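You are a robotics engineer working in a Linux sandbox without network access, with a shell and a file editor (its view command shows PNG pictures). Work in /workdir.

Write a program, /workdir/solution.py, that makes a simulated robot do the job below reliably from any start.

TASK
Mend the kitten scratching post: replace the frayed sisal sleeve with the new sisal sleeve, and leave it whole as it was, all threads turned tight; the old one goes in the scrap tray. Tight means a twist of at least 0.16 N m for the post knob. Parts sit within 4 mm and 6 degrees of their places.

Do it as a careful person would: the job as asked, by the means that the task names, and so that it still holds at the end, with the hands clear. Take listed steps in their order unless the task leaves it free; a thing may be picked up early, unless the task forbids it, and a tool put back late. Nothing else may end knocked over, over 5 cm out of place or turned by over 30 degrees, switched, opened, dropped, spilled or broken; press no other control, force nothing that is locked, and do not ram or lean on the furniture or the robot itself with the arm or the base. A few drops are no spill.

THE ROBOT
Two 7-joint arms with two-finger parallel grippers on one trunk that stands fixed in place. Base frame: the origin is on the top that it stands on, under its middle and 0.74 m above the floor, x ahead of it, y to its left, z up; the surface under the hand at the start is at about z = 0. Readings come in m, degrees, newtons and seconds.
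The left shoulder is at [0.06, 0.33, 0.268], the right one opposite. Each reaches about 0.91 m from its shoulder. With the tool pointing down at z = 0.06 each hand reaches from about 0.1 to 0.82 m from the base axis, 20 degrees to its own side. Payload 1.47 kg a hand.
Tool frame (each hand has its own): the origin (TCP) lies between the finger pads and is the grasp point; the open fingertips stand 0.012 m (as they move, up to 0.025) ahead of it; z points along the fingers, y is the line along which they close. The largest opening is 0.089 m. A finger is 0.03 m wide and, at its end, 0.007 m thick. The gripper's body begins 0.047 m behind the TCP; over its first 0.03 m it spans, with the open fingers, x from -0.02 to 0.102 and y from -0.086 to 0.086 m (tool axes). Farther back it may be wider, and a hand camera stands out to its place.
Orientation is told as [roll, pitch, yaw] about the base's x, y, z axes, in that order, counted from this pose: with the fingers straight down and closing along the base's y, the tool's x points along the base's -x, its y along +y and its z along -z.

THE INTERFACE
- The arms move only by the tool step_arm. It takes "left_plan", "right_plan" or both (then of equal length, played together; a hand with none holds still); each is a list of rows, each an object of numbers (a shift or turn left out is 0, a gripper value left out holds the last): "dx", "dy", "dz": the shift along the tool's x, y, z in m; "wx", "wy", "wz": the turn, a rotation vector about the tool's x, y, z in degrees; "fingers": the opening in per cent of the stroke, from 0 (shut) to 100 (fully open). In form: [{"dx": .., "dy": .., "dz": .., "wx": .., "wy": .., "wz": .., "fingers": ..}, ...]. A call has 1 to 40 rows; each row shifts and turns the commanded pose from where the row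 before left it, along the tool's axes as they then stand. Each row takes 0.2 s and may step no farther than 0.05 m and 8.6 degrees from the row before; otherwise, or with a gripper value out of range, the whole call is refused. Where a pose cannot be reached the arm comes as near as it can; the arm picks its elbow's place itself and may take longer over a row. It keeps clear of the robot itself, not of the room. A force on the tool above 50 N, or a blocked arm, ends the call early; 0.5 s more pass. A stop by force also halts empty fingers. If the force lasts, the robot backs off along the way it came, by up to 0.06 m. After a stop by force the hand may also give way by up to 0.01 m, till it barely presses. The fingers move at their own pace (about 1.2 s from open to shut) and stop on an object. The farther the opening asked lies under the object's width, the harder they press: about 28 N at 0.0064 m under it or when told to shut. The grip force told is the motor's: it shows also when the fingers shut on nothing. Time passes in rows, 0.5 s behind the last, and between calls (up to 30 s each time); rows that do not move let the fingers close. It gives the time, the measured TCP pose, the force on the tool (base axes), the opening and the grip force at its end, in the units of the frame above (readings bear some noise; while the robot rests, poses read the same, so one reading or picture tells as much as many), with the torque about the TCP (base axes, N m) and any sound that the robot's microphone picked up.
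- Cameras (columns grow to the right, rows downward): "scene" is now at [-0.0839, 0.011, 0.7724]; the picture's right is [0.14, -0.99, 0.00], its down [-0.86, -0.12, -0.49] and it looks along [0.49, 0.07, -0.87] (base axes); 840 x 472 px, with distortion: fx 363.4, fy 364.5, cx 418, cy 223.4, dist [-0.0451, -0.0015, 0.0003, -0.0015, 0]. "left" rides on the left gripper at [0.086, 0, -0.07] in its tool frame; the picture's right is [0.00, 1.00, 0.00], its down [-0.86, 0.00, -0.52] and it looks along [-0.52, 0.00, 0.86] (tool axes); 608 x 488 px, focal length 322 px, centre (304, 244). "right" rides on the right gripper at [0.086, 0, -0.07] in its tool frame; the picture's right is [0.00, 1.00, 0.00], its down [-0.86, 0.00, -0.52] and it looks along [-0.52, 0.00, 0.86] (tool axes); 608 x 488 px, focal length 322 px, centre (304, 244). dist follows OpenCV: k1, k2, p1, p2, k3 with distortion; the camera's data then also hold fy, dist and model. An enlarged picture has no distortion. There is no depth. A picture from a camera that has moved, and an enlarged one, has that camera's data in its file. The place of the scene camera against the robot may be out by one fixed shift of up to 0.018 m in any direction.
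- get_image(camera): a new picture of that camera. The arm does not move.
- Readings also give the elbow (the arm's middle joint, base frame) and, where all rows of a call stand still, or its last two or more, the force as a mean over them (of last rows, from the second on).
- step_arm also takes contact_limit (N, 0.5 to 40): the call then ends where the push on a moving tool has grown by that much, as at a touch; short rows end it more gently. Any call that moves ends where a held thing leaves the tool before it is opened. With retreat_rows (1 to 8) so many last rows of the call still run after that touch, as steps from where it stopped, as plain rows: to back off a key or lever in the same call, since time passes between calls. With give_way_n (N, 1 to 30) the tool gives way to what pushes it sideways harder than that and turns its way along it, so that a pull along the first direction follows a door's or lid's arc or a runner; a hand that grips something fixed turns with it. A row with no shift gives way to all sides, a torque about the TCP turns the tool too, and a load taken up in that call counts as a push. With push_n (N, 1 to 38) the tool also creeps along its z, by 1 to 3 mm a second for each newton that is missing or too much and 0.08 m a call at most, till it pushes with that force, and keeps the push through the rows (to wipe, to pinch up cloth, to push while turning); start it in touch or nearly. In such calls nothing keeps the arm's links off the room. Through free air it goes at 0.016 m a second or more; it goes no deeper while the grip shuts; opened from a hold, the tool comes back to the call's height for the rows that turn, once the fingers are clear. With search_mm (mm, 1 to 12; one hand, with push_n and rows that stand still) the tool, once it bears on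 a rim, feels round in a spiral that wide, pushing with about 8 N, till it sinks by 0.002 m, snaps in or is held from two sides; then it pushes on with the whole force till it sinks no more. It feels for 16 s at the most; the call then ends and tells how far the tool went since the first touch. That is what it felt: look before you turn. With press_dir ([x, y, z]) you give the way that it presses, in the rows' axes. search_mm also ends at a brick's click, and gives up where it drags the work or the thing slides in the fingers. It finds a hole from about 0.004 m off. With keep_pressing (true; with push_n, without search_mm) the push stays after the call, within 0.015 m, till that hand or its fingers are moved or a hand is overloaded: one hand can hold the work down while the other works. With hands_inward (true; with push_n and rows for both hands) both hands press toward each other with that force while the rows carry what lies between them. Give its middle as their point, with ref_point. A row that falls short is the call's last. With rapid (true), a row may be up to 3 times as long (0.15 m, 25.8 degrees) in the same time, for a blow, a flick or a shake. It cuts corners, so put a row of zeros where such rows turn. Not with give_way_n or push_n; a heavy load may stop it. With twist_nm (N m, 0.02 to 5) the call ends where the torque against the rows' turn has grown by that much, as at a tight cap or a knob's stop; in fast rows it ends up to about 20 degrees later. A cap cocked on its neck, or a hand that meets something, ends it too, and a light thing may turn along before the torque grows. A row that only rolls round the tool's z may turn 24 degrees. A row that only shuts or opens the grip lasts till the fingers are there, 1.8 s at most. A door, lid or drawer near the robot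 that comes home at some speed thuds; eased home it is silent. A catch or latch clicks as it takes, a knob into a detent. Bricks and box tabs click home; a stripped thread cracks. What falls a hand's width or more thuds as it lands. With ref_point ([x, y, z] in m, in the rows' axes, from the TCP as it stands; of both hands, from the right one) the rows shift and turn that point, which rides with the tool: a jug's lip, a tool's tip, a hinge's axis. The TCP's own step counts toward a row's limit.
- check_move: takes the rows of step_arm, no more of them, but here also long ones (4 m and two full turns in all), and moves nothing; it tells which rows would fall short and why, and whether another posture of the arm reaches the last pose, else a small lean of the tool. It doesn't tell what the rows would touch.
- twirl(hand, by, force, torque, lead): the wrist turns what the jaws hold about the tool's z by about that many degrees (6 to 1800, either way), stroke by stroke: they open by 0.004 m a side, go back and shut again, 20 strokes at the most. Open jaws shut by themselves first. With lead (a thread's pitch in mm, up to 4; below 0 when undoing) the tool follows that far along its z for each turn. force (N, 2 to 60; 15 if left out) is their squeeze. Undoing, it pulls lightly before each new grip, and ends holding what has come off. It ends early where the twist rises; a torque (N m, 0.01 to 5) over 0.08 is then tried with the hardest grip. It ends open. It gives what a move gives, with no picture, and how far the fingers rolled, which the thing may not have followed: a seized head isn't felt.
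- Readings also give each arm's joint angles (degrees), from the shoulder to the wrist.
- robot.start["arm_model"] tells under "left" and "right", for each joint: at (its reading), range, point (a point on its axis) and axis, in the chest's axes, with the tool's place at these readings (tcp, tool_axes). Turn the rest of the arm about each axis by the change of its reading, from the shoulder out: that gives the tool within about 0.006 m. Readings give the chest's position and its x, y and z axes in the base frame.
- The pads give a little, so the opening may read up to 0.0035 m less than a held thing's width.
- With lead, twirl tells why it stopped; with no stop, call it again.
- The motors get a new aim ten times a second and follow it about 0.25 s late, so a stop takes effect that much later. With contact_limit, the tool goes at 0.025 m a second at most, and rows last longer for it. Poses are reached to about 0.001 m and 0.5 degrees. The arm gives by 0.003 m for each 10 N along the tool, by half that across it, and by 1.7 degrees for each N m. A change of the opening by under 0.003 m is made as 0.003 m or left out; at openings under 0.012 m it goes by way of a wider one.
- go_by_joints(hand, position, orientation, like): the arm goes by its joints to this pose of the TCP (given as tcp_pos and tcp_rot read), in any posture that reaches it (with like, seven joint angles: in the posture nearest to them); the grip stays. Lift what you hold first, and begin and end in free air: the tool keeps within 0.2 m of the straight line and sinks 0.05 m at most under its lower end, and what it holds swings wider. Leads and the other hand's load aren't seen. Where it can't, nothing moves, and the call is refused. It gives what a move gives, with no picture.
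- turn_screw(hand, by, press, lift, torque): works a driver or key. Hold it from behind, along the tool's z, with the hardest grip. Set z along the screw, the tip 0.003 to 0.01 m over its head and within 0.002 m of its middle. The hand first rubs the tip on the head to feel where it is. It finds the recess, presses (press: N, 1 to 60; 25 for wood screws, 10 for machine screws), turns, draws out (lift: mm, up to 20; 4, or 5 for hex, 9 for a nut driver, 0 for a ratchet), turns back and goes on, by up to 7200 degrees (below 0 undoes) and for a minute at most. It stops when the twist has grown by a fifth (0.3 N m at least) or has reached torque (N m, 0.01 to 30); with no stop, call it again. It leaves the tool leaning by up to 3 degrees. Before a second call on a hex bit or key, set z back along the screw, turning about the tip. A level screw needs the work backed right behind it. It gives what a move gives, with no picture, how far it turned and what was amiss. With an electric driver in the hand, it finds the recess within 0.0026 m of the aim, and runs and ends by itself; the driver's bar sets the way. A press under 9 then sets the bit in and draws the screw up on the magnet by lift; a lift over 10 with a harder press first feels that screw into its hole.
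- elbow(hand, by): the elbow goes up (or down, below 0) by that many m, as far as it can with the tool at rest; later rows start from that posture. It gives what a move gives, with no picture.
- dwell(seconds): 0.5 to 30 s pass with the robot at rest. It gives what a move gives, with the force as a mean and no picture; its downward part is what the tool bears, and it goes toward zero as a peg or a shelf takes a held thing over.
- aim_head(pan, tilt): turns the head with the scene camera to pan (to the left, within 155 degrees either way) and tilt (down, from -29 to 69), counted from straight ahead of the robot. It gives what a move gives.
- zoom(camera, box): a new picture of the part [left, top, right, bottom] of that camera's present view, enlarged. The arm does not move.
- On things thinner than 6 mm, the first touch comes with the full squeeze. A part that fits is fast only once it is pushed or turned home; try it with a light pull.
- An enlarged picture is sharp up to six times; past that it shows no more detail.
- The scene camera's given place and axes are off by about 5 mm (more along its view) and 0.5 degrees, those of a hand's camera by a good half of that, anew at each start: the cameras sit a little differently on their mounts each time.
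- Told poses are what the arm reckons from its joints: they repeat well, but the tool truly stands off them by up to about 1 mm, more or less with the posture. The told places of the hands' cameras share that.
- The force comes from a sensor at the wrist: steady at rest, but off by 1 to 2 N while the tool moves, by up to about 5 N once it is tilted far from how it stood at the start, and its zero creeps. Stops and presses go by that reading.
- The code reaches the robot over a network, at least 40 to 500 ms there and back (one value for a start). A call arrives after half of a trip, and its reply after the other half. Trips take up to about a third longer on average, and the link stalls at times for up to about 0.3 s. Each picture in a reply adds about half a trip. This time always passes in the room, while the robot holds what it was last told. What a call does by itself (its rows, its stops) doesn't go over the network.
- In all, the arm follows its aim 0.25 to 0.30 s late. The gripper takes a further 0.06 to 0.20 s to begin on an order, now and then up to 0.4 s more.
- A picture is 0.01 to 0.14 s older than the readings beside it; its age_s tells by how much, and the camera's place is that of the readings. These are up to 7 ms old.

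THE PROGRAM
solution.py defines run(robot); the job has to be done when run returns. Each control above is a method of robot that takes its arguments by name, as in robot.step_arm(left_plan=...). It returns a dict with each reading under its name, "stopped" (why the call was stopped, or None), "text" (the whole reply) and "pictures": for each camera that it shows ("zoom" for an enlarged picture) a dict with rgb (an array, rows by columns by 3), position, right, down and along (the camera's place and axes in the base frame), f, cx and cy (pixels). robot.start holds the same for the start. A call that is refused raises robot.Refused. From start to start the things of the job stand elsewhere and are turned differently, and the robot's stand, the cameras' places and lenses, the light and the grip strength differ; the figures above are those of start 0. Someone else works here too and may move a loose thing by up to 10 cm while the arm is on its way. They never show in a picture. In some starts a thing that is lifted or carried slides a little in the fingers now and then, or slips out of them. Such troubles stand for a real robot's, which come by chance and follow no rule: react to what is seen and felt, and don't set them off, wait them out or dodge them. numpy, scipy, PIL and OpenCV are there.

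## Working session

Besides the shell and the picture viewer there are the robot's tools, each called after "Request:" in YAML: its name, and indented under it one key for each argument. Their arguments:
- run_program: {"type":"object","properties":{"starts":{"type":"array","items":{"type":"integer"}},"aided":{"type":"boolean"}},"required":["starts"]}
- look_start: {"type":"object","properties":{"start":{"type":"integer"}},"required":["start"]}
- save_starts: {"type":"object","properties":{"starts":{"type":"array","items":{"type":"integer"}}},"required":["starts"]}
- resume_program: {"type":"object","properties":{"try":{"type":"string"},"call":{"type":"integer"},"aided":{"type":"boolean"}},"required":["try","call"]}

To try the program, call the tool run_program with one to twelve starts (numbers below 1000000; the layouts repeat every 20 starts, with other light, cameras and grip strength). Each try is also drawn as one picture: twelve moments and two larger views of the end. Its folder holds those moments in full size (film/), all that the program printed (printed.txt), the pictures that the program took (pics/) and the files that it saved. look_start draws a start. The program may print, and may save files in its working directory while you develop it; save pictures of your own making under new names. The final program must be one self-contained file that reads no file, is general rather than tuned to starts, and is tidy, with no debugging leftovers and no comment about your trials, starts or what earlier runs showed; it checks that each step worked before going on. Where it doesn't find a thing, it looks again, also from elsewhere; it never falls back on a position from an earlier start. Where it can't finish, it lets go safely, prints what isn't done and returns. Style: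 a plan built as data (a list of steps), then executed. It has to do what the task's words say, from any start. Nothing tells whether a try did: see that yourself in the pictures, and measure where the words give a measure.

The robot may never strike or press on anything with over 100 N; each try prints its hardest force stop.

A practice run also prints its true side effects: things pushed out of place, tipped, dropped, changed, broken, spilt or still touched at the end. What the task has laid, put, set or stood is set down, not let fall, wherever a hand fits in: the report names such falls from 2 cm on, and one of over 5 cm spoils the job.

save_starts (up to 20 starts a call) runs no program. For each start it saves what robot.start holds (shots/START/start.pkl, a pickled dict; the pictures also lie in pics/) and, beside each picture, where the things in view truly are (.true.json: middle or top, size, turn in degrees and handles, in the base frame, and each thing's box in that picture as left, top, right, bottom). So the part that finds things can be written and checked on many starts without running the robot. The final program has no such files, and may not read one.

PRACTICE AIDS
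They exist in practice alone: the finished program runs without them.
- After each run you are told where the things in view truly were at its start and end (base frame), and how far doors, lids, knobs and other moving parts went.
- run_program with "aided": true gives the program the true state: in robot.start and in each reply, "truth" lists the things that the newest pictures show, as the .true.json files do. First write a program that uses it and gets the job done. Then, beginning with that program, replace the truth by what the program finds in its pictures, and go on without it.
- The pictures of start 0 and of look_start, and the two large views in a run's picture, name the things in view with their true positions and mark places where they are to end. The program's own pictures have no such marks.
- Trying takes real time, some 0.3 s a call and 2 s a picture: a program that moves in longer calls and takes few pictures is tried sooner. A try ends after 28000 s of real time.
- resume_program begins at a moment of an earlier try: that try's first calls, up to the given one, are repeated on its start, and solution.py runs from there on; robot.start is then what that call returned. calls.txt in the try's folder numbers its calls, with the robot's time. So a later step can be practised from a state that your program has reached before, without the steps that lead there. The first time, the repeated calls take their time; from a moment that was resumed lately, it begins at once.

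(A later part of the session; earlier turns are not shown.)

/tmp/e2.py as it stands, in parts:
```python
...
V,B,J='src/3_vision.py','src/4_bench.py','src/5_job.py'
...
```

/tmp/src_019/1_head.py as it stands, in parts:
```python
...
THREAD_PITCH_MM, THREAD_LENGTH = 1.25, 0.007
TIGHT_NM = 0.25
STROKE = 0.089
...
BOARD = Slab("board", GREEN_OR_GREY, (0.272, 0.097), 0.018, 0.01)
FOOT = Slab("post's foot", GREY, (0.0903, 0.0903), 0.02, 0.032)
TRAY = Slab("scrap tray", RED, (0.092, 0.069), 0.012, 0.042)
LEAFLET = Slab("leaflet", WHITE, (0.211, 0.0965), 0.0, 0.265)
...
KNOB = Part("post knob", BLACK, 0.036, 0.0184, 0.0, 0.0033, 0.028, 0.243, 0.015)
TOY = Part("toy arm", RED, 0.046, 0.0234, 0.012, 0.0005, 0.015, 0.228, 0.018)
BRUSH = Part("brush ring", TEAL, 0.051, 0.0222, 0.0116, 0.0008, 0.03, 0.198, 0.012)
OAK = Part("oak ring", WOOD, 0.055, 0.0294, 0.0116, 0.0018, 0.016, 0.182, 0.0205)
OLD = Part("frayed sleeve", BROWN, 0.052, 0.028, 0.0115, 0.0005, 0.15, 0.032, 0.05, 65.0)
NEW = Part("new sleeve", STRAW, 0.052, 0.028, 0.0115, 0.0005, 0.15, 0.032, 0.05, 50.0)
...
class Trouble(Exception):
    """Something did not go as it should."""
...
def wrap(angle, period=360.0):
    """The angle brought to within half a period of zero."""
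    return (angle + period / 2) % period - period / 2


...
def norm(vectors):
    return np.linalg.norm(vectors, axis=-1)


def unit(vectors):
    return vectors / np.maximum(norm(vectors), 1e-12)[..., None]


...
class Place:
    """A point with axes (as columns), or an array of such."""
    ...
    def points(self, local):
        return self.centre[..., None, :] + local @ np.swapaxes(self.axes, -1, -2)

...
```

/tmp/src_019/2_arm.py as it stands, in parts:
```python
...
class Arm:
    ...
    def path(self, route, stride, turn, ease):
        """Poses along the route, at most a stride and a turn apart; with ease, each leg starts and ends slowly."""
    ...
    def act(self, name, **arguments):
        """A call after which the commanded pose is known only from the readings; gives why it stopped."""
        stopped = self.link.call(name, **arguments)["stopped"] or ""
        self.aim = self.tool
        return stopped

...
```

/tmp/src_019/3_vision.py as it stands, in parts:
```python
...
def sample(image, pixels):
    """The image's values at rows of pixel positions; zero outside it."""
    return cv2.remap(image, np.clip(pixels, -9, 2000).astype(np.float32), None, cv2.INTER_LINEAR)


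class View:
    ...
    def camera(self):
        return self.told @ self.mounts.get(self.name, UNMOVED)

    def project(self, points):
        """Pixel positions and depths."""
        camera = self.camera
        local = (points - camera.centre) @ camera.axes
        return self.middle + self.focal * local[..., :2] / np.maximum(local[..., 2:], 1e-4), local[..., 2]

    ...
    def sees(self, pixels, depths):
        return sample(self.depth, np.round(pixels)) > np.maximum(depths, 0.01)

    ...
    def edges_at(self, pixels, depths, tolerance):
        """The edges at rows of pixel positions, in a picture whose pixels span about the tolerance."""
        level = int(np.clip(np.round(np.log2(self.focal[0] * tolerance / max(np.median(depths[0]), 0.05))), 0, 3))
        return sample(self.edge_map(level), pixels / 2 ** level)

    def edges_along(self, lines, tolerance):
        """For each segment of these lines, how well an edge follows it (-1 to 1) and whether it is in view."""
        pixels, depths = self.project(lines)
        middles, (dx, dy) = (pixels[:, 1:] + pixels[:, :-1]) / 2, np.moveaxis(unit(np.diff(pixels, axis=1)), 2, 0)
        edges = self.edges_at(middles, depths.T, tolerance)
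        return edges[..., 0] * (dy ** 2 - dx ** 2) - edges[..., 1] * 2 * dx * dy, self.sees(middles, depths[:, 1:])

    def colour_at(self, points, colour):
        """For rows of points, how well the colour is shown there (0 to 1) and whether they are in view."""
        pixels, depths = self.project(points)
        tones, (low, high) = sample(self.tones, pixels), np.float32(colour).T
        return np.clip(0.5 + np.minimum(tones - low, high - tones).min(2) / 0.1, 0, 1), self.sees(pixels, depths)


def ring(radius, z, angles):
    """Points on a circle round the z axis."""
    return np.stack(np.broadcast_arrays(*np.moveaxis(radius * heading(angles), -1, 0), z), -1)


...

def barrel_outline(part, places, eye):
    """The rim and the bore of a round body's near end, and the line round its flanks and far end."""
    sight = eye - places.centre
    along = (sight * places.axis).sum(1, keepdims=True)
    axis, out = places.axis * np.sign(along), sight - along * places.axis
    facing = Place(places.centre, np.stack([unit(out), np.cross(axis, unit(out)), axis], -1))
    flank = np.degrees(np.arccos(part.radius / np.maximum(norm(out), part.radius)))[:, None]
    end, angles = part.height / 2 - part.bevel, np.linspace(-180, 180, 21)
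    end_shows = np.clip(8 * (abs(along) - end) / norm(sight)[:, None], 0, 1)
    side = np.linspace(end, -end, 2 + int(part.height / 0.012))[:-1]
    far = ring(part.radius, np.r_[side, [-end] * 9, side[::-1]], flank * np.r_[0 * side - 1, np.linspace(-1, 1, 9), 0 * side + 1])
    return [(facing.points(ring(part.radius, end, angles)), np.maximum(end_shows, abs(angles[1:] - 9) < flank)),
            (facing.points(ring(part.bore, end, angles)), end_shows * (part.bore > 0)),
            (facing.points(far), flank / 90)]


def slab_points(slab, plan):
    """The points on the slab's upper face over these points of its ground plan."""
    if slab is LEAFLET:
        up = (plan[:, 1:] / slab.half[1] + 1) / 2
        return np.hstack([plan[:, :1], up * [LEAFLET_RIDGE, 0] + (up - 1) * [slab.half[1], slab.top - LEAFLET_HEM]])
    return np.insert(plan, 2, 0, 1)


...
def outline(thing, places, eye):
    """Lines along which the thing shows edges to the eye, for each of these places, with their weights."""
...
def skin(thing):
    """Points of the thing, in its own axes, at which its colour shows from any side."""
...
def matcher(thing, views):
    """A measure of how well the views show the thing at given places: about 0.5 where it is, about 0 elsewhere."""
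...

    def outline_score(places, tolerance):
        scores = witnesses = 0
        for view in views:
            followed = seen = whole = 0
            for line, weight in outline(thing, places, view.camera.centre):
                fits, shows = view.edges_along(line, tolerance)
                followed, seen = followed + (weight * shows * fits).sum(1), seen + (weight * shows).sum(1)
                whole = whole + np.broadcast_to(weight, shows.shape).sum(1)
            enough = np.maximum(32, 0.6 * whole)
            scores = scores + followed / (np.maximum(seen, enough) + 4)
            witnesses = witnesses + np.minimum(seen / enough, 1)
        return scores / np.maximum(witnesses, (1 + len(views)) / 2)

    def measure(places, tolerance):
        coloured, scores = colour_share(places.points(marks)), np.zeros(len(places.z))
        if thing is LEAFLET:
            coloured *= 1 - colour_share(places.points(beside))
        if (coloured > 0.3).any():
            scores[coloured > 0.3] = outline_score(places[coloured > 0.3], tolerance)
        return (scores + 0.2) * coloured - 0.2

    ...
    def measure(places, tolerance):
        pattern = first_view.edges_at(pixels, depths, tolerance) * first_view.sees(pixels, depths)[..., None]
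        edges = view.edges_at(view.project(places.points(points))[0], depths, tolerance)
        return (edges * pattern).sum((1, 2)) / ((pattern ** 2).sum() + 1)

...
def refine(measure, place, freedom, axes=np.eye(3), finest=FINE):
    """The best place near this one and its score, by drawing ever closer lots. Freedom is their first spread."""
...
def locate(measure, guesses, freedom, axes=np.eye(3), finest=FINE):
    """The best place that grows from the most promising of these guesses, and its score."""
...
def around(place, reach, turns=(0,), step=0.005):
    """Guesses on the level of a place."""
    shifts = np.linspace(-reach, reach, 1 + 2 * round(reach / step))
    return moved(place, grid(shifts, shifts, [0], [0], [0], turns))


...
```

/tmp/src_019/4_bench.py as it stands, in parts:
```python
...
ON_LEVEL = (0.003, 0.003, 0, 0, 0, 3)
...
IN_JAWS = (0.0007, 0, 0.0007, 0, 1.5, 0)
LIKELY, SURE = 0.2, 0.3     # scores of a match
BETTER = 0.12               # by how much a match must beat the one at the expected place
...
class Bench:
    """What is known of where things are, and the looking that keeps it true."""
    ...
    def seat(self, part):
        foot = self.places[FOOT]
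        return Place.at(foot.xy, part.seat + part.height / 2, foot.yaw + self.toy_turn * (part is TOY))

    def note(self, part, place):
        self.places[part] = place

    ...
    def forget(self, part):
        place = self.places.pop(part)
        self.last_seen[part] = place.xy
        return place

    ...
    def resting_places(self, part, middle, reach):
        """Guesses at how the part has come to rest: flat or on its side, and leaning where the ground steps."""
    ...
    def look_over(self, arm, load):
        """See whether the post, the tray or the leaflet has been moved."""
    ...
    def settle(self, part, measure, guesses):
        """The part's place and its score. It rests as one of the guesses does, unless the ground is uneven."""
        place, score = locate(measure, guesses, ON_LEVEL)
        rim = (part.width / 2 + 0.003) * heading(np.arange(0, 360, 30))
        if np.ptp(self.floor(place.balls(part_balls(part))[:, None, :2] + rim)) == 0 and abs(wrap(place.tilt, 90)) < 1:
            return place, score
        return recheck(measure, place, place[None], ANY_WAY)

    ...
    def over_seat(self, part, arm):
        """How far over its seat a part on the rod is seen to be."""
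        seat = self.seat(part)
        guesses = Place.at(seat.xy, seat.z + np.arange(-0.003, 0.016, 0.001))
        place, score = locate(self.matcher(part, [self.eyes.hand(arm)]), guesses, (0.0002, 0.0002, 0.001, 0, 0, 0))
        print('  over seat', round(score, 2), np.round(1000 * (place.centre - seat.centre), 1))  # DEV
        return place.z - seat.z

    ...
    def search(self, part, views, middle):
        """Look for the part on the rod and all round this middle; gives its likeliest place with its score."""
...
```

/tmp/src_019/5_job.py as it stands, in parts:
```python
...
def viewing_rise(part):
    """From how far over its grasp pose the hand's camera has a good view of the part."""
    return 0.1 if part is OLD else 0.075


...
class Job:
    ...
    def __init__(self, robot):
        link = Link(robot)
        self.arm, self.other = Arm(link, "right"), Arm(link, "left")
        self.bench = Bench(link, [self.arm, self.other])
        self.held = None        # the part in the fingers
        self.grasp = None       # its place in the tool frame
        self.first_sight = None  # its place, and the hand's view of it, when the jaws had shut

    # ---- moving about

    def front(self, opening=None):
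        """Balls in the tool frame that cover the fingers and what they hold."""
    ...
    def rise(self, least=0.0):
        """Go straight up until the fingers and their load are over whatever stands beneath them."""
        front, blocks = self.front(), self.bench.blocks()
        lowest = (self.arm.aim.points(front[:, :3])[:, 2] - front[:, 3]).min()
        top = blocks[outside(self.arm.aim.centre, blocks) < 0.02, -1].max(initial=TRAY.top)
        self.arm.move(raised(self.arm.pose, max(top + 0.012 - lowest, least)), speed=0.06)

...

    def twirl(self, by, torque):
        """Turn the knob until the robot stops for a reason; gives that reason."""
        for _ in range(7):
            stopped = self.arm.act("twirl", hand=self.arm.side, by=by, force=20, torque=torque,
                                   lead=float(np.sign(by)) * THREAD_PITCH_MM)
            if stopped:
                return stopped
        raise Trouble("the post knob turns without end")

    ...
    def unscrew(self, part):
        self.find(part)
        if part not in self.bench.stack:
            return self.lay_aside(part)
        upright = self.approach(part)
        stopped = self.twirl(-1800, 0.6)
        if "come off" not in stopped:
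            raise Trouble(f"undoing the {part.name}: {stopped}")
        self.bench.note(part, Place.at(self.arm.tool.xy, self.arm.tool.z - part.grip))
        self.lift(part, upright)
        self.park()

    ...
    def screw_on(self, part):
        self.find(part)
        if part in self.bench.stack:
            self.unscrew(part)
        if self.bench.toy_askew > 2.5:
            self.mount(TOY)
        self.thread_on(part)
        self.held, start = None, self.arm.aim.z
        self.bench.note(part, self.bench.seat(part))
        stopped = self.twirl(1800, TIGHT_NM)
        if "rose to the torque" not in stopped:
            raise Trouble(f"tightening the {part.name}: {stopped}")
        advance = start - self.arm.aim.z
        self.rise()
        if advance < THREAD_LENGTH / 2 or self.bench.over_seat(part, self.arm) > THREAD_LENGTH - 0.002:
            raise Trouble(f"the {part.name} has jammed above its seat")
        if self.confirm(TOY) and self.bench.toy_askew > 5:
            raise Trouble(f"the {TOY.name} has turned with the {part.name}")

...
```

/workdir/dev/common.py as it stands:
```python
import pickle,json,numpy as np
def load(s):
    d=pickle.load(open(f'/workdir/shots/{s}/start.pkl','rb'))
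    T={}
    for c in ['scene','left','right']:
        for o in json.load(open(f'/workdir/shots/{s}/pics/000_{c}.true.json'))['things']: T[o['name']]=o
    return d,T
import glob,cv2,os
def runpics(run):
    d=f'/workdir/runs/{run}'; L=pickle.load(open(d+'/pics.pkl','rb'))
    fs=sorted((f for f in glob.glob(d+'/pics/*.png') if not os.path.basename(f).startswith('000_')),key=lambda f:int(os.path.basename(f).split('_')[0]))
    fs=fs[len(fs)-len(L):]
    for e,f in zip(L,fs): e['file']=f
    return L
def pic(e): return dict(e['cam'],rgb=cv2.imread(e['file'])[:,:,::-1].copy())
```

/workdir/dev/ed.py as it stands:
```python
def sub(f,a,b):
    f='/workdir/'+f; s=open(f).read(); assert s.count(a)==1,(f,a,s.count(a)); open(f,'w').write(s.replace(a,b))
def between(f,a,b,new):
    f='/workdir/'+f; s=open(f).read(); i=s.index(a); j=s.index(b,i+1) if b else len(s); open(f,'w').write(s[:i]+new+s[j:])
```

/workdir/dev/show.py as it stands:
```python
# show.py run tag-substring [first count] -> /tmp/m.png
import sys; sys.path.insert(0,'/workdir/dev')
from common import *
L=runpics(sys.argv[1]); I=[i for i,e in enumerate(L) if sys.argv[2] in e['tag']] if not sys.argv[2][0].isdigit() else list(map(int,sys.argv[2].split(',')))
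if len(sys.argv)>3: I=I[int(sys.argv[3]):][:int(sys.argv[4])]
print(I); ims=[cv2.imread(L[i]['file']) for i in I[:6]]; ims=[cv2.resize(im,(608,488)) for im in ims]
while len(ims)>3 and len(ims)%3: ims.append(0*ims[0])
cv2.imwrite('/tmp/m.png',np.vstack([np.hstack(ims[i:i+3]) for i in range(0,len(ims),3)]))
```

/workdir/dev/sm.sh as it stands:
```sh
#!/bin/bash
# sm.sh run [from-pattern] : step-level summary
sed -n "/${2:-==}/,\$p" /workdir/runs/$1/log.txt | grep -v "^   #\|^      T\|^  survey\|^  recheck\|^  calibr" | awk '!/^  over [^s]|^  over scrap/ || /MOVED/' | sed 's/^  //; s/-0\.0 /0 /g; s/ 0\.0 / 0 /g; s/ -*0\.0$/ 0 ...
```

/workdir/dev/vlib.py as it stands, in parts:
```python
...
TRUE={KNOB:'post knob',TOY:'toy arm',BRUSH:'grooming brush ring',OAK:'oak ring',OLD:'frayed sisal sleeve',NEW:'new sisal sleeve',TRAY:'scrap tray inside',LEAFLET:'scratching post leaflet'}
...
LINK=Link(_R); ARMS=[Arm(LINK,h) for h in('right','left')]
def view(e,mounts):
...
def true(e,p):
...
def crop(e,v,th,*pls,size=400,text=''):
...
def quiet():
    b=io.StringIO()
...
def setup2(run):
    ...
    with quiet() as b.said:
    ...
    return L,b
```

```bash
cd /workdir && sed -n '/== screw the post knob on tight 919/,/== let go safely 1325/p' runs/019_start36/log.txt | sed -n '/seated/,$p' | grep -v "check every\|pic[0-9]\|T new\|T oak\|T groom" | sed 's/ q \[[^]]*\]//' | cut -c1-250; grep -B8 "seated -0.8" runs/019_start36/log.txt | sed 's/ q \[[^]]*\]//' | cut -c1-200; python3 - <<'E'
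import pickle
L=pickle.load(open('/workdir/runs/019_start36/pics.pkl','rb'))
print(set(k for e in L for k in e['now']))
E
```

```text
  seated -0.8
   #318 twirl l t1233.1 [0.2904, 0.1214, 0.2763] [0.1, 0.1, -102.2] F [-0.2, 0.6, 0.2] w 0.0533 0.1  fingers rolled: 1120.0 strokes: 7
      T toy arm [0.29, 0.122, 0.248] -59.0 0
      T post knob [0.29, 0.121, 0.26] -80.0 0
   #319 twirl l t1297.7 [0.2907, 0.1211, 0.2738] [-0.4, -0.1, -102.5] F [-0.3, 0.5, 0.2] w 0.0525 0.0  fingers rolled: 900.0 strokes: 6
      T post knob [0.29, 0.121, 0.257] 100.0 0
   #320 twirl l t1323.3 [0.2902, 0.123, 0.2738] [0.4, 0.3, -4.7] F [-0.3, 0.4, -0.1] w 0.0528 0.0 the twist at the wrist rose to the torque asked for fingers rolled: 133.0 strokes: 3
      T toy arm [0.289, 0.124, 0.248] -60.0 0
      T post knob [0.289, 0.123, 0.257] -43.0 0
      T kitten post foot [0.289, 0.123, 0.133] -92.0 0
   #321 step_ l t1325.3 [0.2907, 0.123, 0.3104] [-0.2, 0.2, -4.7] F [-0.2, 0.3, 0.0] w 0.0528 0.1 
  over seat 0.45 [ 0.1  1.  -1.7]
  over leaflet 0.30 0.32 0.4 1.2 -0.3 
  over scrap tray 0.48 0.48 0.6 0.4 0.0 
  over post's foot 0.39 0.66 -1.0 3.1 -1.6 MOVED
  recheck 0.32 0.47 5.2 0.7 11.4 | -6.6 -8.0 3.3
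  confirm toy arm 0.47 [0.2946 0.1247 0.2469] 10 122.2
screw the post knob on tight: the toy arm has turned with the post knob
== let go safely 1325.3
  over scrap tray 0.48 0.48 0.1 -0.0 0.3 
  over post's foot 0.69 0.71 0.1 0.5 -0.0 
   #314 step_ l t1160.3 [0.2903, 0.1218, 0.323] [-0.1, -0.1, 118.0] F [-0.2, 0.4, -0.1] w 0.0356 23.4 
   #315 step_ l t1162.5 [0.2903, 0.1218, 0.2893] [-0.1, -0.1, 118.0] F [-0.1, 0.3, 0.0] w 0.0356 23.3 
      T post knob [0.29, 0.121, 0.274] -42.0 0
   #316 step_ l t1163.5 [0.2903, 0.1218, 0.2895] [-0.1, -0.1, 118.0] F [-0.1, 0.3, 0.0] w 0.0356 23.4 
   #317 step_ l t1165.8 [0.29, 0.1215, 0.2791] [-0.1, 0.0, 118.0] F [-1.2, -0.2, 3.6] w 0.0356 23.7 
      T post knob [0.29, 0.121, 0.264] -42.0 0
  seated -0.8
{'head pan, tilt', 'fingers rolled', 'left_mean force', 'right_moment', "left joints allow a turn about the tool's z of", 'left_width', 'left_moment', 'right_tcp_rot', 'chest axes', 'right_mean force', 'right_width', 'right_tcp_pos', 'left_grasp_force', "right joints allow a turn about the tool's z of", 'right_grasp_force', 't', 'left_wrist_force', 'right_wrist_force', 'left_tcp_pos', 'stopped', 'left_elbow', 'left_joint angles', 'left_tcp_rot', 'chest position', 'right_elbow', 'strokes', 'right_joint angles'}
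```

```bash
cd /workdir && bash dev/sm.sh 019_start21 "lay the oak" | sed -n '1,4p;7,9p' | cut -c1-900; sed -n '/== lay the oak/,/== let go/p' runs/019_start21/log.txt | tail -12 | sed 's/ q \[[^]]*\]//' | cut -c1-200; python3 dev/show.py 019_start21 "confirm oak" 0 6
```

```text
== lay the oak ring aside 404.7: {c .18 [.4386 .2131 .008 ] 0 123.4} {lay the oak ring aside: the oak ring did not stay where it was put}
== let go safely 455.4:
== lay the oak ring aside 457.5: {S .35 [ .3975 -.0993 .0275] 90 84.1}
== put the oak ring back 579.1: {NOWAY oak ring} {S .39 [ .3943 -.1295 .0275] 90 86.4} {c .37 [ .3903 -.1216 .0275] 90 90.5} {S .39 [ .3936 -.1436 .0275] 90 85.6} {c .29 [ .4077 -.1333 .0182] 123 80.0} {NOWAY oak ring} {S .36 [.4768 .032 .0275] 90 83.1} {c .12 [.4504 .0439 .0275] 90 90.8} {put the oak ring back: the fingers do not get round the oak ring}
== let go safely 690.0:
== put the oak ring back 692.0: {S .5 [.4308 .2263 .008 ] 0 -3.8} {c .58 [.4309 .2258 .008 ] 0 -.7} {seated .2}
  recheck 0.36 0.48 0.7 1.9 13.8 | 10.4 -2.8 0.7
  recheck 0.36 -0.01 -191.4 43.3 213.1 | -75.2 -103.7 -67.5
  search oak ring 0.36 [0.4768 0.032  0.0275] 90 83.1
   #208 check every row is in reach
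   #209 step_ r t680.4 [0.3032, -0.6197, 0.4803] [-0.2, 0.3, 129.9] F [-0.3, 0.6, 0.6] w 0.0888 0.1 
   #210 check every row is in reach
   #211 step_ r t690.0 [0.475, 0.0326, 0.1218] [0.0, -4.9, -6.8] F [-0.4, 0.4, 0.7] w 0.0687 0.1 
   #212 pic64 {'camera': 'right'} confirm oak ring
  recheck 0.30 0.32 -1.1 0.0 9.2 | 0.6 -1.7 1.1
  confirm oak ring 0.12 [0.4504 0.0439 0.0275] 90 90.8
put the oak ring back: the fingers do not get round the oak ring
== let go safely 690.0
[34, 58, 61, 64, 67]
```

View /tmp/m.png

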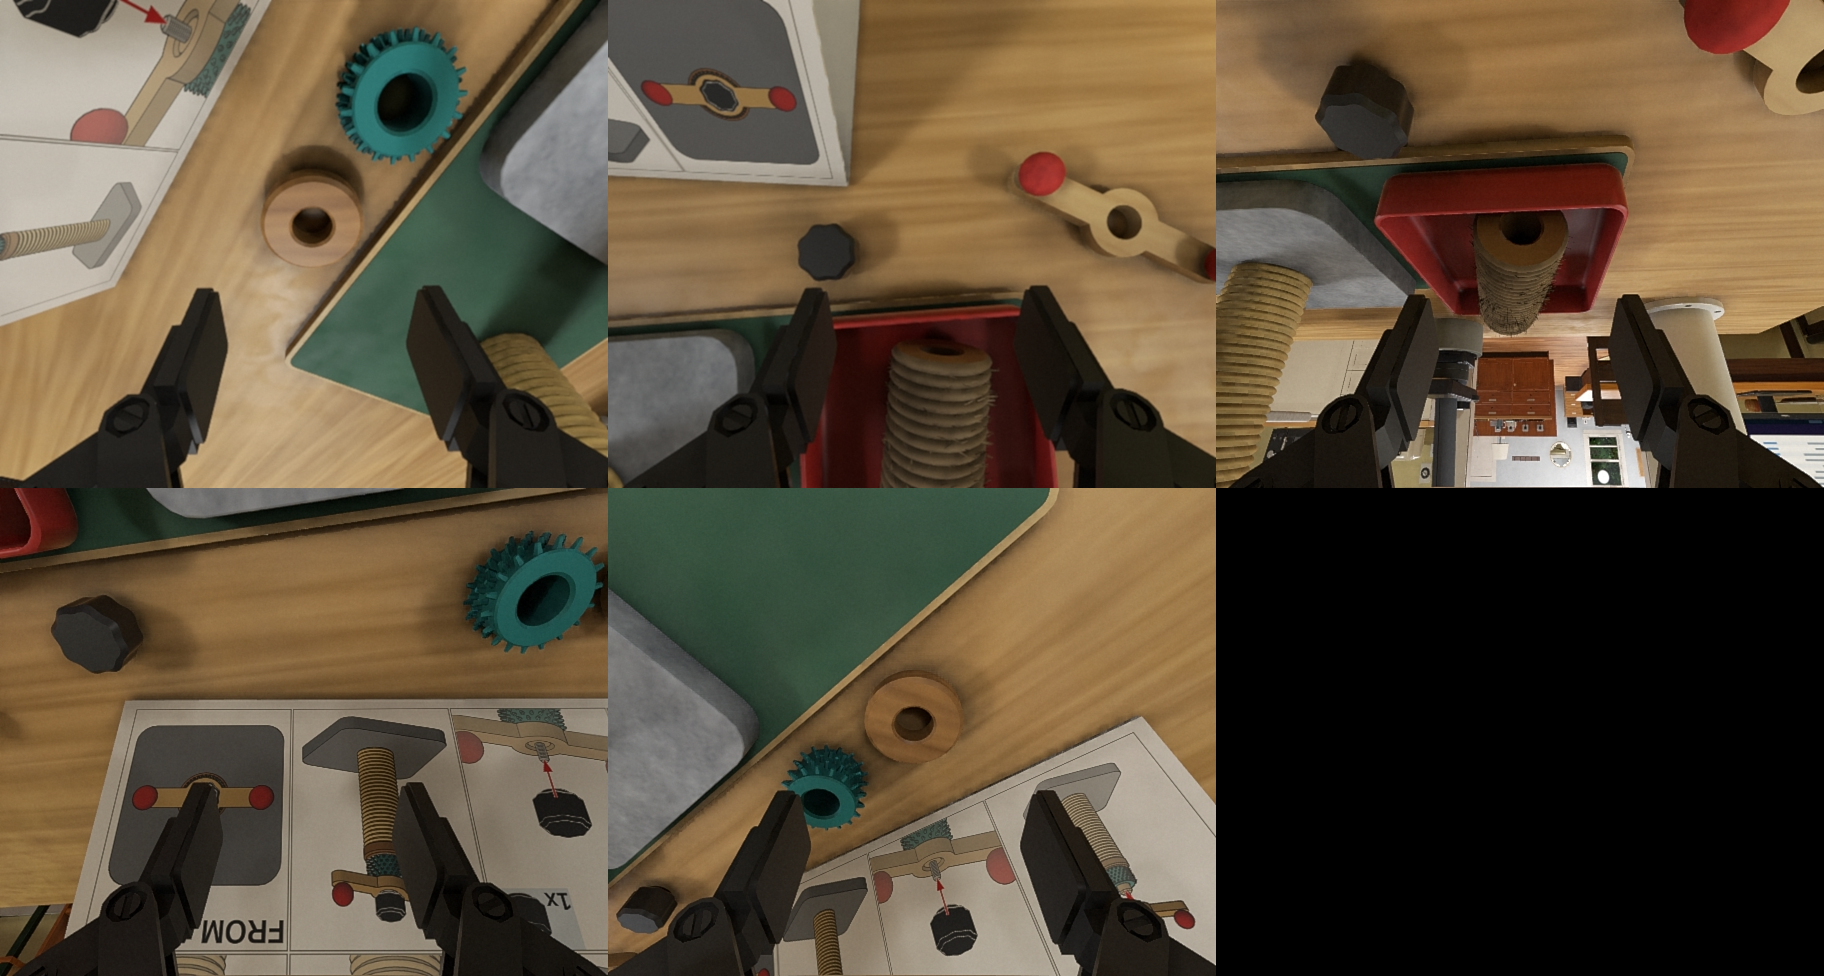

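```bash
cd /workdir && cat > dev/v_colours.py <<'E'
exec(open('/workdir/dev/vlib.py').read())
import collections
R=collections.defaultdict(list)
for run in sorted(os.path.basename(r) for p in sys.argv[1:] for r in glob.glob('/workdir/runs/'+p+'*')):
    for i,e in enumerate(runpics(run)):
        if e['args']['camera']=='scene' or not e['tag'].startswith(('confirm','find')): continue
        v=view(e,{})
        for p in (KNOB,TOY,BRUSH,OAK,OLD,NEW):
            if not e['tag'].endswith(p.name) or TRUE[p] not in e['seen']: continue
            if abs(wrap(e['truth'][TRUE[p]].get('tilt',0),90))>5: continue
            px,d=v.project(true(e,p)[None].points(skin(p))); s=v.sees(px,d)[0]
            if s.sum()<5: continue
            R[p.name].append((*np.median(sample(v.tones,px)[0][s],0),v.colour_at(true(e,p)[None].points(skin(p)),p.colour)[0][0][s].mean()))
for k,v in R.items():
    v=np.array(v); print(k,len(v),*[np.round(np.percentile(v[:,j],[0,5,50,95,100]),2) for j in range(3)],np.round(np.sort(v[:,3])[:4],2))
E
OMP_NUM_THREADS=1 python3 dev/v_colours.py 017 018 019; grep -n "^[A-Z_]* = ((" src/1_head.py
```

```text
new sleeve 67 [4.21 4.37 4.66 5.03 5.16] [0.16 0.19 0.23 0.3  0.56] [-0.66 -0.63 -0.55 -0.44 -0.36] [0.34 0.58 0.59 0.64]
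post knob 68 [3.32 3.46 3.94 4.55 5.09] [-0.03  0.01  0.08  0.39  0.51] [-0.61 -0.52 -0.15 -0.07 -0.05] [0.   0.01 0.21 0.29]
toy arm 142 [3.81 4.   4.32 4.61 4.73] [0.97 0.99 1.07 1.14 1.2 ] [-0.33 -0.3  -0.23 -0.16 -0.14] [0.67 0.67 0.75 0.78]
brush ring 104 [3.69 3.92 4.33 4.59 4.77] [-0.92 -0.88 -0.77 -0.65  0.25] [-0.5  -0.19 -0.11 -0.08 -0.05] [0.33 0.62 0.7  0.73]
oak ring 100 [3.9  4.34 4.71 5.02 5.24] [0.13 0.21 0.32 0.39 0.43] [-0.65 -0.58 -0.52 -0.26 -0.14] [0.   0.17 0.18 0.33]
frayed sleeve 104 [3.56 3.89 4.2  4.8  4.94] [0.18 0.2  0.23 0.28 0.32] [-0.51 -0.46 -0.4  -0.34 -0.29] [0.36 0.42 0.5  0.53]
26:RED = ((0, 9), (0.52, 9), (-9, 9))
27:TEAL = ((0, 9), (-9, -0.25), (-0.27, 9))
28:GREEN_OR_GREY = ((0, 9), (-0.5, 0.15), (-9, 9))
29:GREY = ((4.1, 9), (-0.12, 0.2), (-0.26, 9))
30:WHITE = ((4.5, 9), (-0.12, 0.25), (-0.34, 9))
31:BLACK = ((0, 4.75), (-0.12, 0.24), (-0.42, 9))
32:BROWN = ((0, 5.2), (0.1, 0.5), (-0.49, -0.22))
33:WOOD = ((0, 9), (0.18, 0.55), (-9, -0.3))
34:STRAW = ((4.1, 9), (0.08, 0.42), (-9, -0.37))
```

```bash
cd /workdir && python3 - <<'E'
exec(open('/workdir/dev/ed.py').read())
V='src/3_vision.py'
sub('src/1_head.py',"WOOD = ((0, 9), (0.18, 0.55), (-9, -0.3))","WOOD = ((0, 9), (0.11, 0.55), (-9, -0.14))")
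between(V,"    def edges_along","    def colour_at",'''    def edges_along(self, lines, tolerance):
        """For each segment of these lines: how well an edge follows it (-1 to 1), whether it is in view, and its
        direction as a complex number of twice the angle."""
        pixels, depths = self.project(lines)
        middles, directions = (pixels[:, 1:] + pixels[:, :-1]) / 2, (unit(np.diff(pixels, axis=1)) @ [1, 1j]) ** 2
        edges = self.edges_at(middles, depths.T, tolerance)
        fits = -edges[..., 0] * directions.real - edges[..., 1] * directions.imag
        return fits, self.sees(middles, depths[:, 1:]), directions

''')
between(V,"    def outline_score","    def measure(places",'''    def outline_score(places, tolerance):
        scores = witnesses = 0
        for view in views:
            followed = seen = whole = followed_way = seen_way = 0
            for line, weight in outline(thing, places, view.camera.centre):
                fits, shows, directions = view.edges_along(line, tolerance)
                whole, shown = whole + np.broadcast_to(weight, shows.shape).sum(1), weight * shows
                seen, seen_way = seen + shown.sum(1), seen_way + (shown * directions).sum(1)
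                followed, followed_way = followed + (shown * fits).sum(1), followed_way + (shown * fits * directions).sum(1)
            one_sided = abs(followed_way - seen_way * followed / (seen + 1)) * isinstance(thing, Part) * _K
            enough = np.maximum(32, 0.6 * whole)
            scores = scores + (followed - one_sided) / (np.maximum(seen, enough) + 4)
            witnesses = witnesses + np.minimum(seen / enough, 1)
        return scores / np.maximum(witnesses, (1 + len(views)) / 2)

''')
E
cat >> dev/vlib.py <<'E'
def setup3(run):
    f='/tmp/setup_%s.pkl'%run; things={t.name:t for t in (BOARD,FOOT,TRAY,LEAFLET,KNOB,TOY,BRUSH,OAK,OLD,NEW)}
    if not os.path.exists(f):
        L,b=setup2(run); pickle.dump(({t.name:(p.centre,p.axes) for t,p in b.places.items()},{n:(p.centre,p.axes) for n,p in b.eyes.mounts.items()}),open(f,'wb'))
    P,M=pickle.load(open(f,'rb')); b=Bench(LINK,ARMS); b.places={things[n]:Place(*p) for n,p in P.items()}; b.eyes.mounts.update({n:Place(*p) for n,p in M.items()})
    return runpics(run),b
def allruns(*pats): return sorted(os.path.basename(r) for p in pats for r in glob.glob('/workdir/runs/'+p+'*'))
PARTS=(KNOB,TOY,BRUSH,OAK,OLD,NEW)
def sync(b,e):
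    for p in PARTS:
        if TRUE[p] in e['truth']: b.note(p,true(e,p))
E
cat > dev/v_bench.py <<'E'
exec(open('/workdir/dev/vlib.py').read())
import collections
_K=float(sys.argv[1]); TR=collections.defaultdict(list); FA=collections.defaultdict(list)
for run in allruns('018_start11','018_start19','019_start2','019_start30','019_start32'):
    L,b=setup3(run)
    for e in L:
        p=next((p for p in PARTS if e['tag']=='confirm '+p.name),None)
        if not p or abs(wrap(e['truth'][TRUE[p]].get('tilt',0),90))>3: continue
        sync(b,e); v=view(e,b.eyes.mounts); k=b.forget(p)
        if norm(k.xy-np.array(e['now'][v.name+'_tcp_pos'][:2]))>.06: continue
        with quiet(): TR[p.name].append(b.settle(p,b.matcher(p,[v]),around(k,.01,np.arange(0,180,10) if k.tilt%180>1 or p is TOY else [0]))[1])
    I=[i for i,e in enumerate(L) if e['tag'].startswith('find') and e['args']['camera']!='scene']
    for J in [I[:2]]+[I[-2:]]*(len(I)>3):
      for p in (KNOB,BRUSH,OAK,OLD,NEW):
        sync(b,L[J[0]]); V=[view(L[i],b.eyes.mounts) for i in J]; k=b.forget(p); m=b.matcher(p,V)
        with quiet(): pl,sc=b.settle(p,lambda q,t:m(q,t)-1.*(norm(q.xy-k.xy)<.07),b.resting_places(p,b.places[FOOT].xy,.3))
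        FA[p.name].append(sc)
for p in PARTS: print(_K,p.name,len(TR[p.name]),'true',np.round(np.sort(TR[p.name])[:4],2),round(np.median(TR[p.name]),2),'false',np.round(np.sort(FA[p.name])[::-1][:4],2),np.round(np.median(FA[p.name] or [0]),2))
E
export OMP_NUM_THREADS=1; cat > /tmp/pre.py <<'E'
exec(open('/workdir/dev/vlib.py').read())
_K=0
for r in allruns('018','019')[int(sys.argv[1])::2]: setup3(r)
E
(python3 /tmp/pre.py 0 & python3 /tmp/pre.py 1; wait); (python3 dev/v_bench.py 0 > /tmp/a.txt & python3 dev/v_bench.py 1 > /tmp/b.txt; wait); cat /tmp/a.txt /tmp/b.txt
```

```text
0.0 post knob 19 true [0.23 0.4  0.43 0.44] 0.47 false [0.31 0.28 0.23 0.21] 0.19
0.0 toy arm 44 true [0.37 0.38 0.57 0.57] 0.59 false [] 0.0
0.0 brush ring 34 true [0.34 0.35 0.36 0.36] 0.41 false [0.22 0.21 0.1  0.04] -0.0
0.0 oak ring 22 true [0.39 0.42 0.44 0.45] 0.49 false [0.46 0.39 0.34 0.31] 0.28
0.0 frayed sleeve 10 true [0.08 0.22 0.37 0.49] 0.52 false [0.28 0.25 0.22 0.2 ] 0.18
0.0 new sleeve 18 true [0.22 0.24 0.27 0.27] 0.31 false [0.35 0.35 0.32 0.32] 0.29
1.0 post knob 19 true [0.2  0.32 0.41 0.42] 0.45 false [0.19 0.14 0.14 0.14] 0.12
1.0 toy arm 44 true [0.31 0.32 0.49 0.5 ] 0.54 false [] 0.0
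1.0 brush ring 34 true [0.21 0.22 0.23 0.24] 0.31 false [ 0.15  0.14  0.02 -0.  ] -0.03
1.0 oak ring 22 true [0.36 0.4  0.43 0.43] 0.47 false [0.44 0.24 0.23 0.21] 0.21
1.0 frayed sleeve 10 true [-0.    0.17  0.41  0.48] 0.5 false [0.18 0.16 0.14 0.14] 0.12
1.0 new sleeve 18 true [0.19 0.22 0.23 0.24] 0.31 false [0.2  0.18 0.17 0.17] 0.16
```

```bash
cd /workdir && cat > /tmp/t.py <<'E'
exec(open('/workdir/dev/vlib.py').read())
_K=1; out=[]
for run in allruns('019'):
    L,b=setup3(run)
    for e in L:
        p=next((p for p in (NEW,BRUSH) if e['tag']=='confirm '+p.name),None)
        if not p: continue
        sync(b,e); v=view(e,b.eyes.mounts); k=b.forget(p)
        with quiet(): pl,sc=b.settle(p,b.matcher(p,[v]),around(k,.01))
        out.append((p is BRUSH,sc,crop(e,v,p,pl,size=380,text='%s %.2f'%(run,sc))))
out.sort(key=lambda o:o[:2]); N=[o for o in out if not o[0]]; B=[o for o in out if o[0]]; print(np.round([o[1] for o in N],2))
cv2.imwrite('/tmp/m.png',np.hstack([o[2] for o in N[:2]+B[:2]]))
E
OMP_NUM_THREADS=1 python3 /tmp/t.py
```

```text
[0.16 0.21 0.21 0.22 0.23 0.24 0.25 0.26 0.27 0.28 0.28 0.3  0.31 0.31 0.32 0.37 0.37 0.39 0.42]
```

View /tmp/m.png

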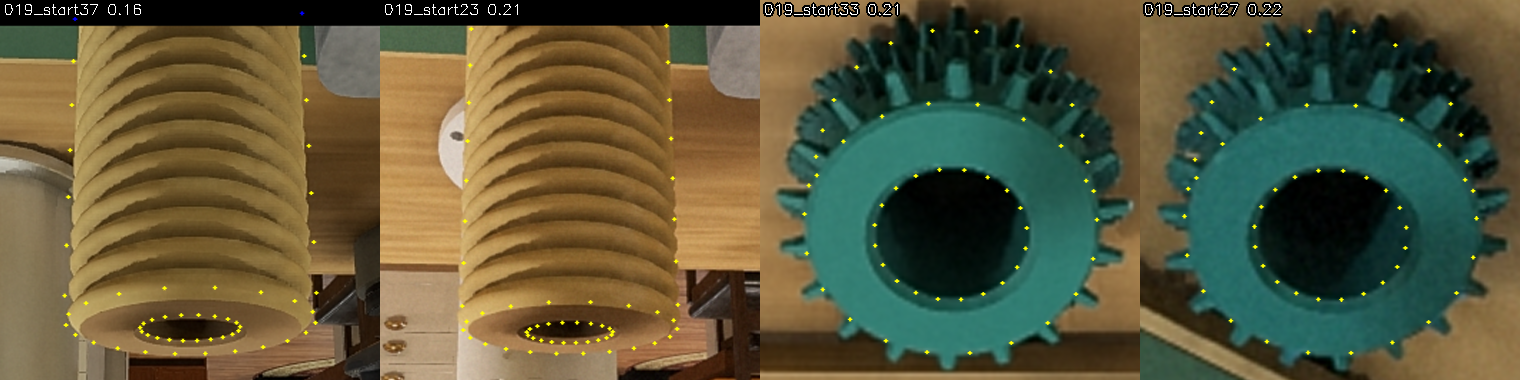

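```bash
cd /workdir && cat > /tmp/t.py <<'E'
exec(open('/workdir/dev/vlib.py').read())
import inspect,dataclasses
src=open('/workdir/src/3_vision.py').read(); src=src[src.index('def barrel_outline'):src.index('def slab_points')]
exec(src.replace('ring(part.radius, end, angles)','ring(part.radius-_F, end, angles)'))
_K=1; p=eval(sys.argv[1]); C=[]
for run in allruns('019','018'):
    L,b=setup3(run); n=0
    for e in L:
        if e['tag'] not in ('confirm '+p.name,'find '+p.name) or TRUE[p] not in e['seen'] or abs(wrap(e['truth'][TRUE[p]].get('tilt',0),90))>3: continue
        sync(b,e); v=view(e,b.eyes.mounts); k=b.forget(p); px,d=v.project(k.centre[None,None])
        if e['tag'][0]=='c' and norm(k.xy-np.array(e['now'][v.name+'_tcp_pos'][:2]))>.06: continue
        if e['tag'][0]=='f':
            n+=1
            if n>3 or not v.sees(px,d)[0,0]: continue
        C.append((e['tag'][0],b.matcher(p,[v]),k))
for r,f,bo,bv in eval(sys.argv[2]):
    for n,x in (('radius',r),('bore',bo),('bevel',bv)): object.__setattr__(p,n,x/1000)
    _F=f/1000; o={'c':[],'f':[]}
    for t,m,k in C:
        if k.tilt%180>1: pl,sc=locate(m,around(k,0,np.arange(0,180,10)),ON_LEVEL)
        else: pl,sc=refine(m,k,(.0015,.0015,0,0,0,0))
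        o[t].append((sc,1000*norm(pl.xy-k.xy)))
    print(p.name[:3],r,f,bo,bv,*['%s%d s %.2f %.2f e %.1f %.1f'%(t,len(a),*np.percentile(np.array(a)[:,0],[10,50]),*np.percentile(np.array(a)[:,1],[50,90])) for t,a in o.items()],flush=True)
E
export OMP_NUM_THREADS=1; S="[(28,0,11.5,.5),(28,1,11.5,0),(28,2,11.5,0),(27.5,0,11.5,0),(27.5,1,11.5,0),(27.5,2,11.5,0),(27.5,1.5,12,0),(27,1,11.5,0),(27,0,11.5,0)]"
(python3 /tmp/t.py NEW "$S" > /tmp/a.txt & (python3 /tmp/t.py OLD "$S"; python3 /tmp/t.py BRUSH "[(22.2,0,11.6,.8),(22.2,0,12,.8),(22.2,0,12.3,.8),(22.2,0,12,0),(22.5,.5,12,0),(22,0,12,0),(26,4,12,0)]") > /tmp/b.txt; wait); cat /tmp/a.txt /tmp/b.txt
```

```text
new 28 0 11.5 0.5 c22 s 0.22 0.28 e 1.5 2.4 f2 s 0.55 0.57 e 0.9 1.0
new 28 1 11.5 0 c22 s 0.22 0.28 e 1.6 3.0 f2 s 0.46 0.52 e 1.1 1.1
new 28 2 11.5 0 c22 s 0.24 0.30 e 1.3 2.2 f2 s 0.44 0.48 e 1.0 1.1
new 27.5 0 11.5 0 c22 s 0.21 0.28 e 1.9 3.3 f2 s 0.47 0.51 e 0.8 0.8
new 27.5 1 11.5 0 c22 s 0.24 0.30 e 1.7 2.5 f2 s 0.37 0.44 e 0.9 1.0
new 27.5 2 11.5 0 c22 s 0.24 0.31 e 1.7 2.5 f2 s 0.37 0.43 e 0.8 0.8
new 27.5 1.5 12 0 c22 s 0.23 0.30 e 1.7 2.2 f2 s 0.33 0.40 e 0.9 1.0
new 27 1 11.5 0 c22 s 0.21 0.31 e 2.0 2.8 f2 s 0.31 0.37 e 0.7 0.8
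new 27 0 11.5 0 c22 s 0.20 0.30 e 2.0 3.1 f2 s 0.36 0.41 e 0.7 0.8
fra 28 0 11.5 0.5 c17 s 0.13 0.50 e 1.0 2.2 f8 s 0.35 0.40 e 1.2 2.0
fra 28 1 11.5 0 c17 s 0.12 0.50 e 0.9 2.3 f8 s 0.34 0.39 e 1.1 2.0
fra 28 2 11.5 0 c17 s 0.12 0.48 e 1.2 2.5 f8 s 0.32 0.37 e 1.1 2.4
fra 27.5 0 11.5 0 c17 s 0.11 0.50 e 0.9 2.3 f8 s 0.33 0.39 e 1.2 2.2
fra 27.5 1 11.5 0 c17 s 0.11 0.50 e 0.8 2.7 f8 s 0.33 0.37 e 1.1 2.5
fra 27.5 2 11.5 0 c17 s 0.12 0.48 e 0.9 2.8 f8 s 0.33 0.36 e 1.4 2.8
fra 27.5 1.5 12 0 c17 s 0.12 0.49 e 0.9 2.7 f8 s 0.32 0.39 e 1.1 2.7
fra 27 1 11.5 0 c17 s 0.11 0.38 e 0.8 2.9 f8 s 0.34 0.36 e 1.9 3.3
fra 27 0 11.5 0 c17 s 0.11 0.39 e 1.0 2.6 f8 s 0.31 0.38 e 1.1 2.9
bru 22.2 0 11.6 0.8 c45 s 0.22 0.30 e 0.8 1.5 f8 s -0.04 0.15 e 4.3 8.9
bru 22.2 0 12 0.8 c45 s 0.23 0.29 e 0.8 1.7 f8 s -0.20 0.15 e 2.1 5.7
bru 22.2 0 12.3 0.8 c45 s 0.21 0.27 e 0.8 1.6 f8 s -0.04 0.15 e 3.9 10.0
bru 22.2 0 12 0 c45 s 0.22 0.29 e 1.0 1.8 f8 s -0.10 0.14 e 2.6 9.3
bru 22.5 0.5 12 0 c45 s 0.23 0.29 e 0.9 1.8 f8 s -0.04 0.14 e 3.9 10.3
bru 22 0 12 0 c45 s 0.23 0.29 e 1.0 1.7 f8 s -0.05 0.14 e 4.2 8.9
bru 26 4 12 0 c45 s 0.29 0.37 e 0.7 1.5 f8 s -0.11 0.15 e 2.7 7.2
```

```bash
cd /workdir && python3 - <<'E'
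exec(open('/workdir/dev/ed.py').read())
V='src/3_vision.py'; J='src/5_job.py'
sub(V,"one_sided = abs(followed_way - seen_way * followed / (seen + 1)) * isinstance(thing, Part) * _K","one_sided = 0.85 * abs(followed_way - seen_way * followed / (seen + 1)) * isinstance(thing, Part)")
sub(V,"    flank = np.degrees(np.arccos(part.radius / np.maximum(norm(out), part.radius)))[:, None]\n","    widest = max(part.radius, part.width / 2)\n    flank = np.degrees(np.arccos(widest / np.maximum(norm(out), widest)))[:, None]\n")
sub(V,"    far = ring(part.radius, np.r_","    far = ring(widest, np.r_")
sub(J,"return 0.1 if part is OLD else 0.075","return 0.1 if part.lean else 0.075")
sub('src/4_bench.py',"LIKELY, SURE = 0.2, 0.3 ","LIKELY, SURE = 0.17, 0.3")
sub(J,'''        """Turn the knob until the robot stops for a reason; gives that reason."""
        for _ in range(7):
            stopped = self.arm.act("twirl", hand=self.arm.side, by=by, force=20, torque=torque,
                                   lead=float(np.sign(by)) * THREAD_PITCH_MM)
            if stopped:
                return stopped
''','''        """Turn the knob until the robot stops, which has to be for this reason; gives the number of turns."""
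        turns = 0.0
        for _ in range(7):
            stopped = self.arm.act("twirl", hand=self.arm.side, by=1800 * way, force=20, torque=torque,
                                   lead=way * THREAD_PITCH_MM)
            turns += abs(self.arm.link.now.get("fingers rolled", 0.0)) / 360
            if reason in stopped:
                return turns
            if stopped:
                raise Trouble(f"turning the post knob: {stopped}")
''')
sub(J,"def twirl(self, by, torque):","def twirl(self, way, torque, reason):")
sub(J,'''        stopped = self.twirl(-1800, 0.6)
        if "come off" not in stopped:
            raise Trouble(f"undoing the {part.name}: {stopped}")
''','''        self.twirl(-1, LOOSEN_NM, "come off")
''')
between(J,"        self.held, start = None, self.arm.aim.z",'''            raise Trouble(f"the {part.name} has jammed''','''        self.held = None
        self.bench.note(part, self.bench.seat(part))
        advance = self.twirl(1, TIGHT_NM, "rose to the torque") * THREAD_PITCH_MM / 1000
        self.rise()
        self.look_over()
        if advance < THREAD_LENGTH / 2 or self.bench.over_seat(part, self.arm) > THREAD_LENGTH - 0.002:
''')
sub('src/1_head.py',"TIGHT_NM = 0.25","TIGHT_NM, LOOSEN_NM = 0.25, 0.6")
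E
cat > dev/v_search2.py <<'E'
exec(open('/workdir/dev/vlib.py').read())
ims=[]
for run in allruns(*sys.argv[2:]):
    L,b=setup3(run); last=None; out=[]
    for i in range(1,len(L)):
        p=next((p for p in PARTS if L[i]['tag']==L[i-1]['tag']=='find '+p.name),None)
        if not p or TRUE[p] not in L[i]['truth'] or L[i-2]['tag']==L[i]['tag']: continue
        sync(b,L[i]); k=b.forget(p)
        if k.z<0 or (last is not None and norm(last-k.centre)<.002): continue
        last=k.centre; V=[view(e,b.eyes.mounts) for e in L[i-1:i+1]]
        with quiet(): pl,sc=b.search(p,V,np.array(L[i]['now'][V[1].name+'_tcp_pos'][:2]))
        ok=norm(pl.centre-k.centre)<.015; out.append('%s%d:%.2f%s'%(p.name[:3],L[i]['truth'][TRUE[p]].get('tilt',0),sc,'' if ok else '!%d'%i))
        if not ok: ims.append(np.vstack([crop(L[i],V[1],p,pl,size=230,text=run[4:]+' '+out[-1]),crop(L[i],V[1],p,k,size=230),crop(L[i-1],V[0],p,k,size=230)]))
    print(run,*out,flush=True)
if ims: cv2.imwrite(sys.argv[1],np.hstack(ims[:8]))
E
export OMP_NUM_THREADS=1; rm -f /tmp/m1.png /tmp/m2.png; (python3 dev/v_search2.py /tmp/m1.png 018_start11 018_start19 018_start4 > /tmp/a.txt & python3 dev/v_search2.py /tmp/m2.png 018_start7 019 > /tmp/b.txt; wait); cat /tmp/a.txt /tmp/b.txt; python3 -c "
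import cv2,numpy as np,glob; cv2.imwrite('/tmp/m.png',np.hstack([cv2.imread(f) for f in glob.glob('/tmp/m[12].png')]))"
```

```text
018_start11 pos1:0.14!19 toy0:0.54 bru0:0.51 oak0:0.43 fra0:0.43 new72:0.47 toy27:0.52 bru90:0.34 bru90:0.43 oak33:0.43
018_start19 pos1:0.12!19 toy27:0.54 bru90:0.08 oak0:0.39 fra0:0.20!181
018_start4 pos1:0.14!19
018_start7 pos1:0.09!19 toy0:0.57 pos1:0.28!48 pos180:0.36 toy0:0.20!85 bru90:0.06!116 oak0:0.39 fra0:0.40 fra0:0.24
019_start21 oak0:0.47
019_start23 new0:0.54 pos0:0.43
019_start25
019_start27
019_start28
019_start30
019_start32
019_start33
019_start34
019_start36
019_start37
019_start38
```

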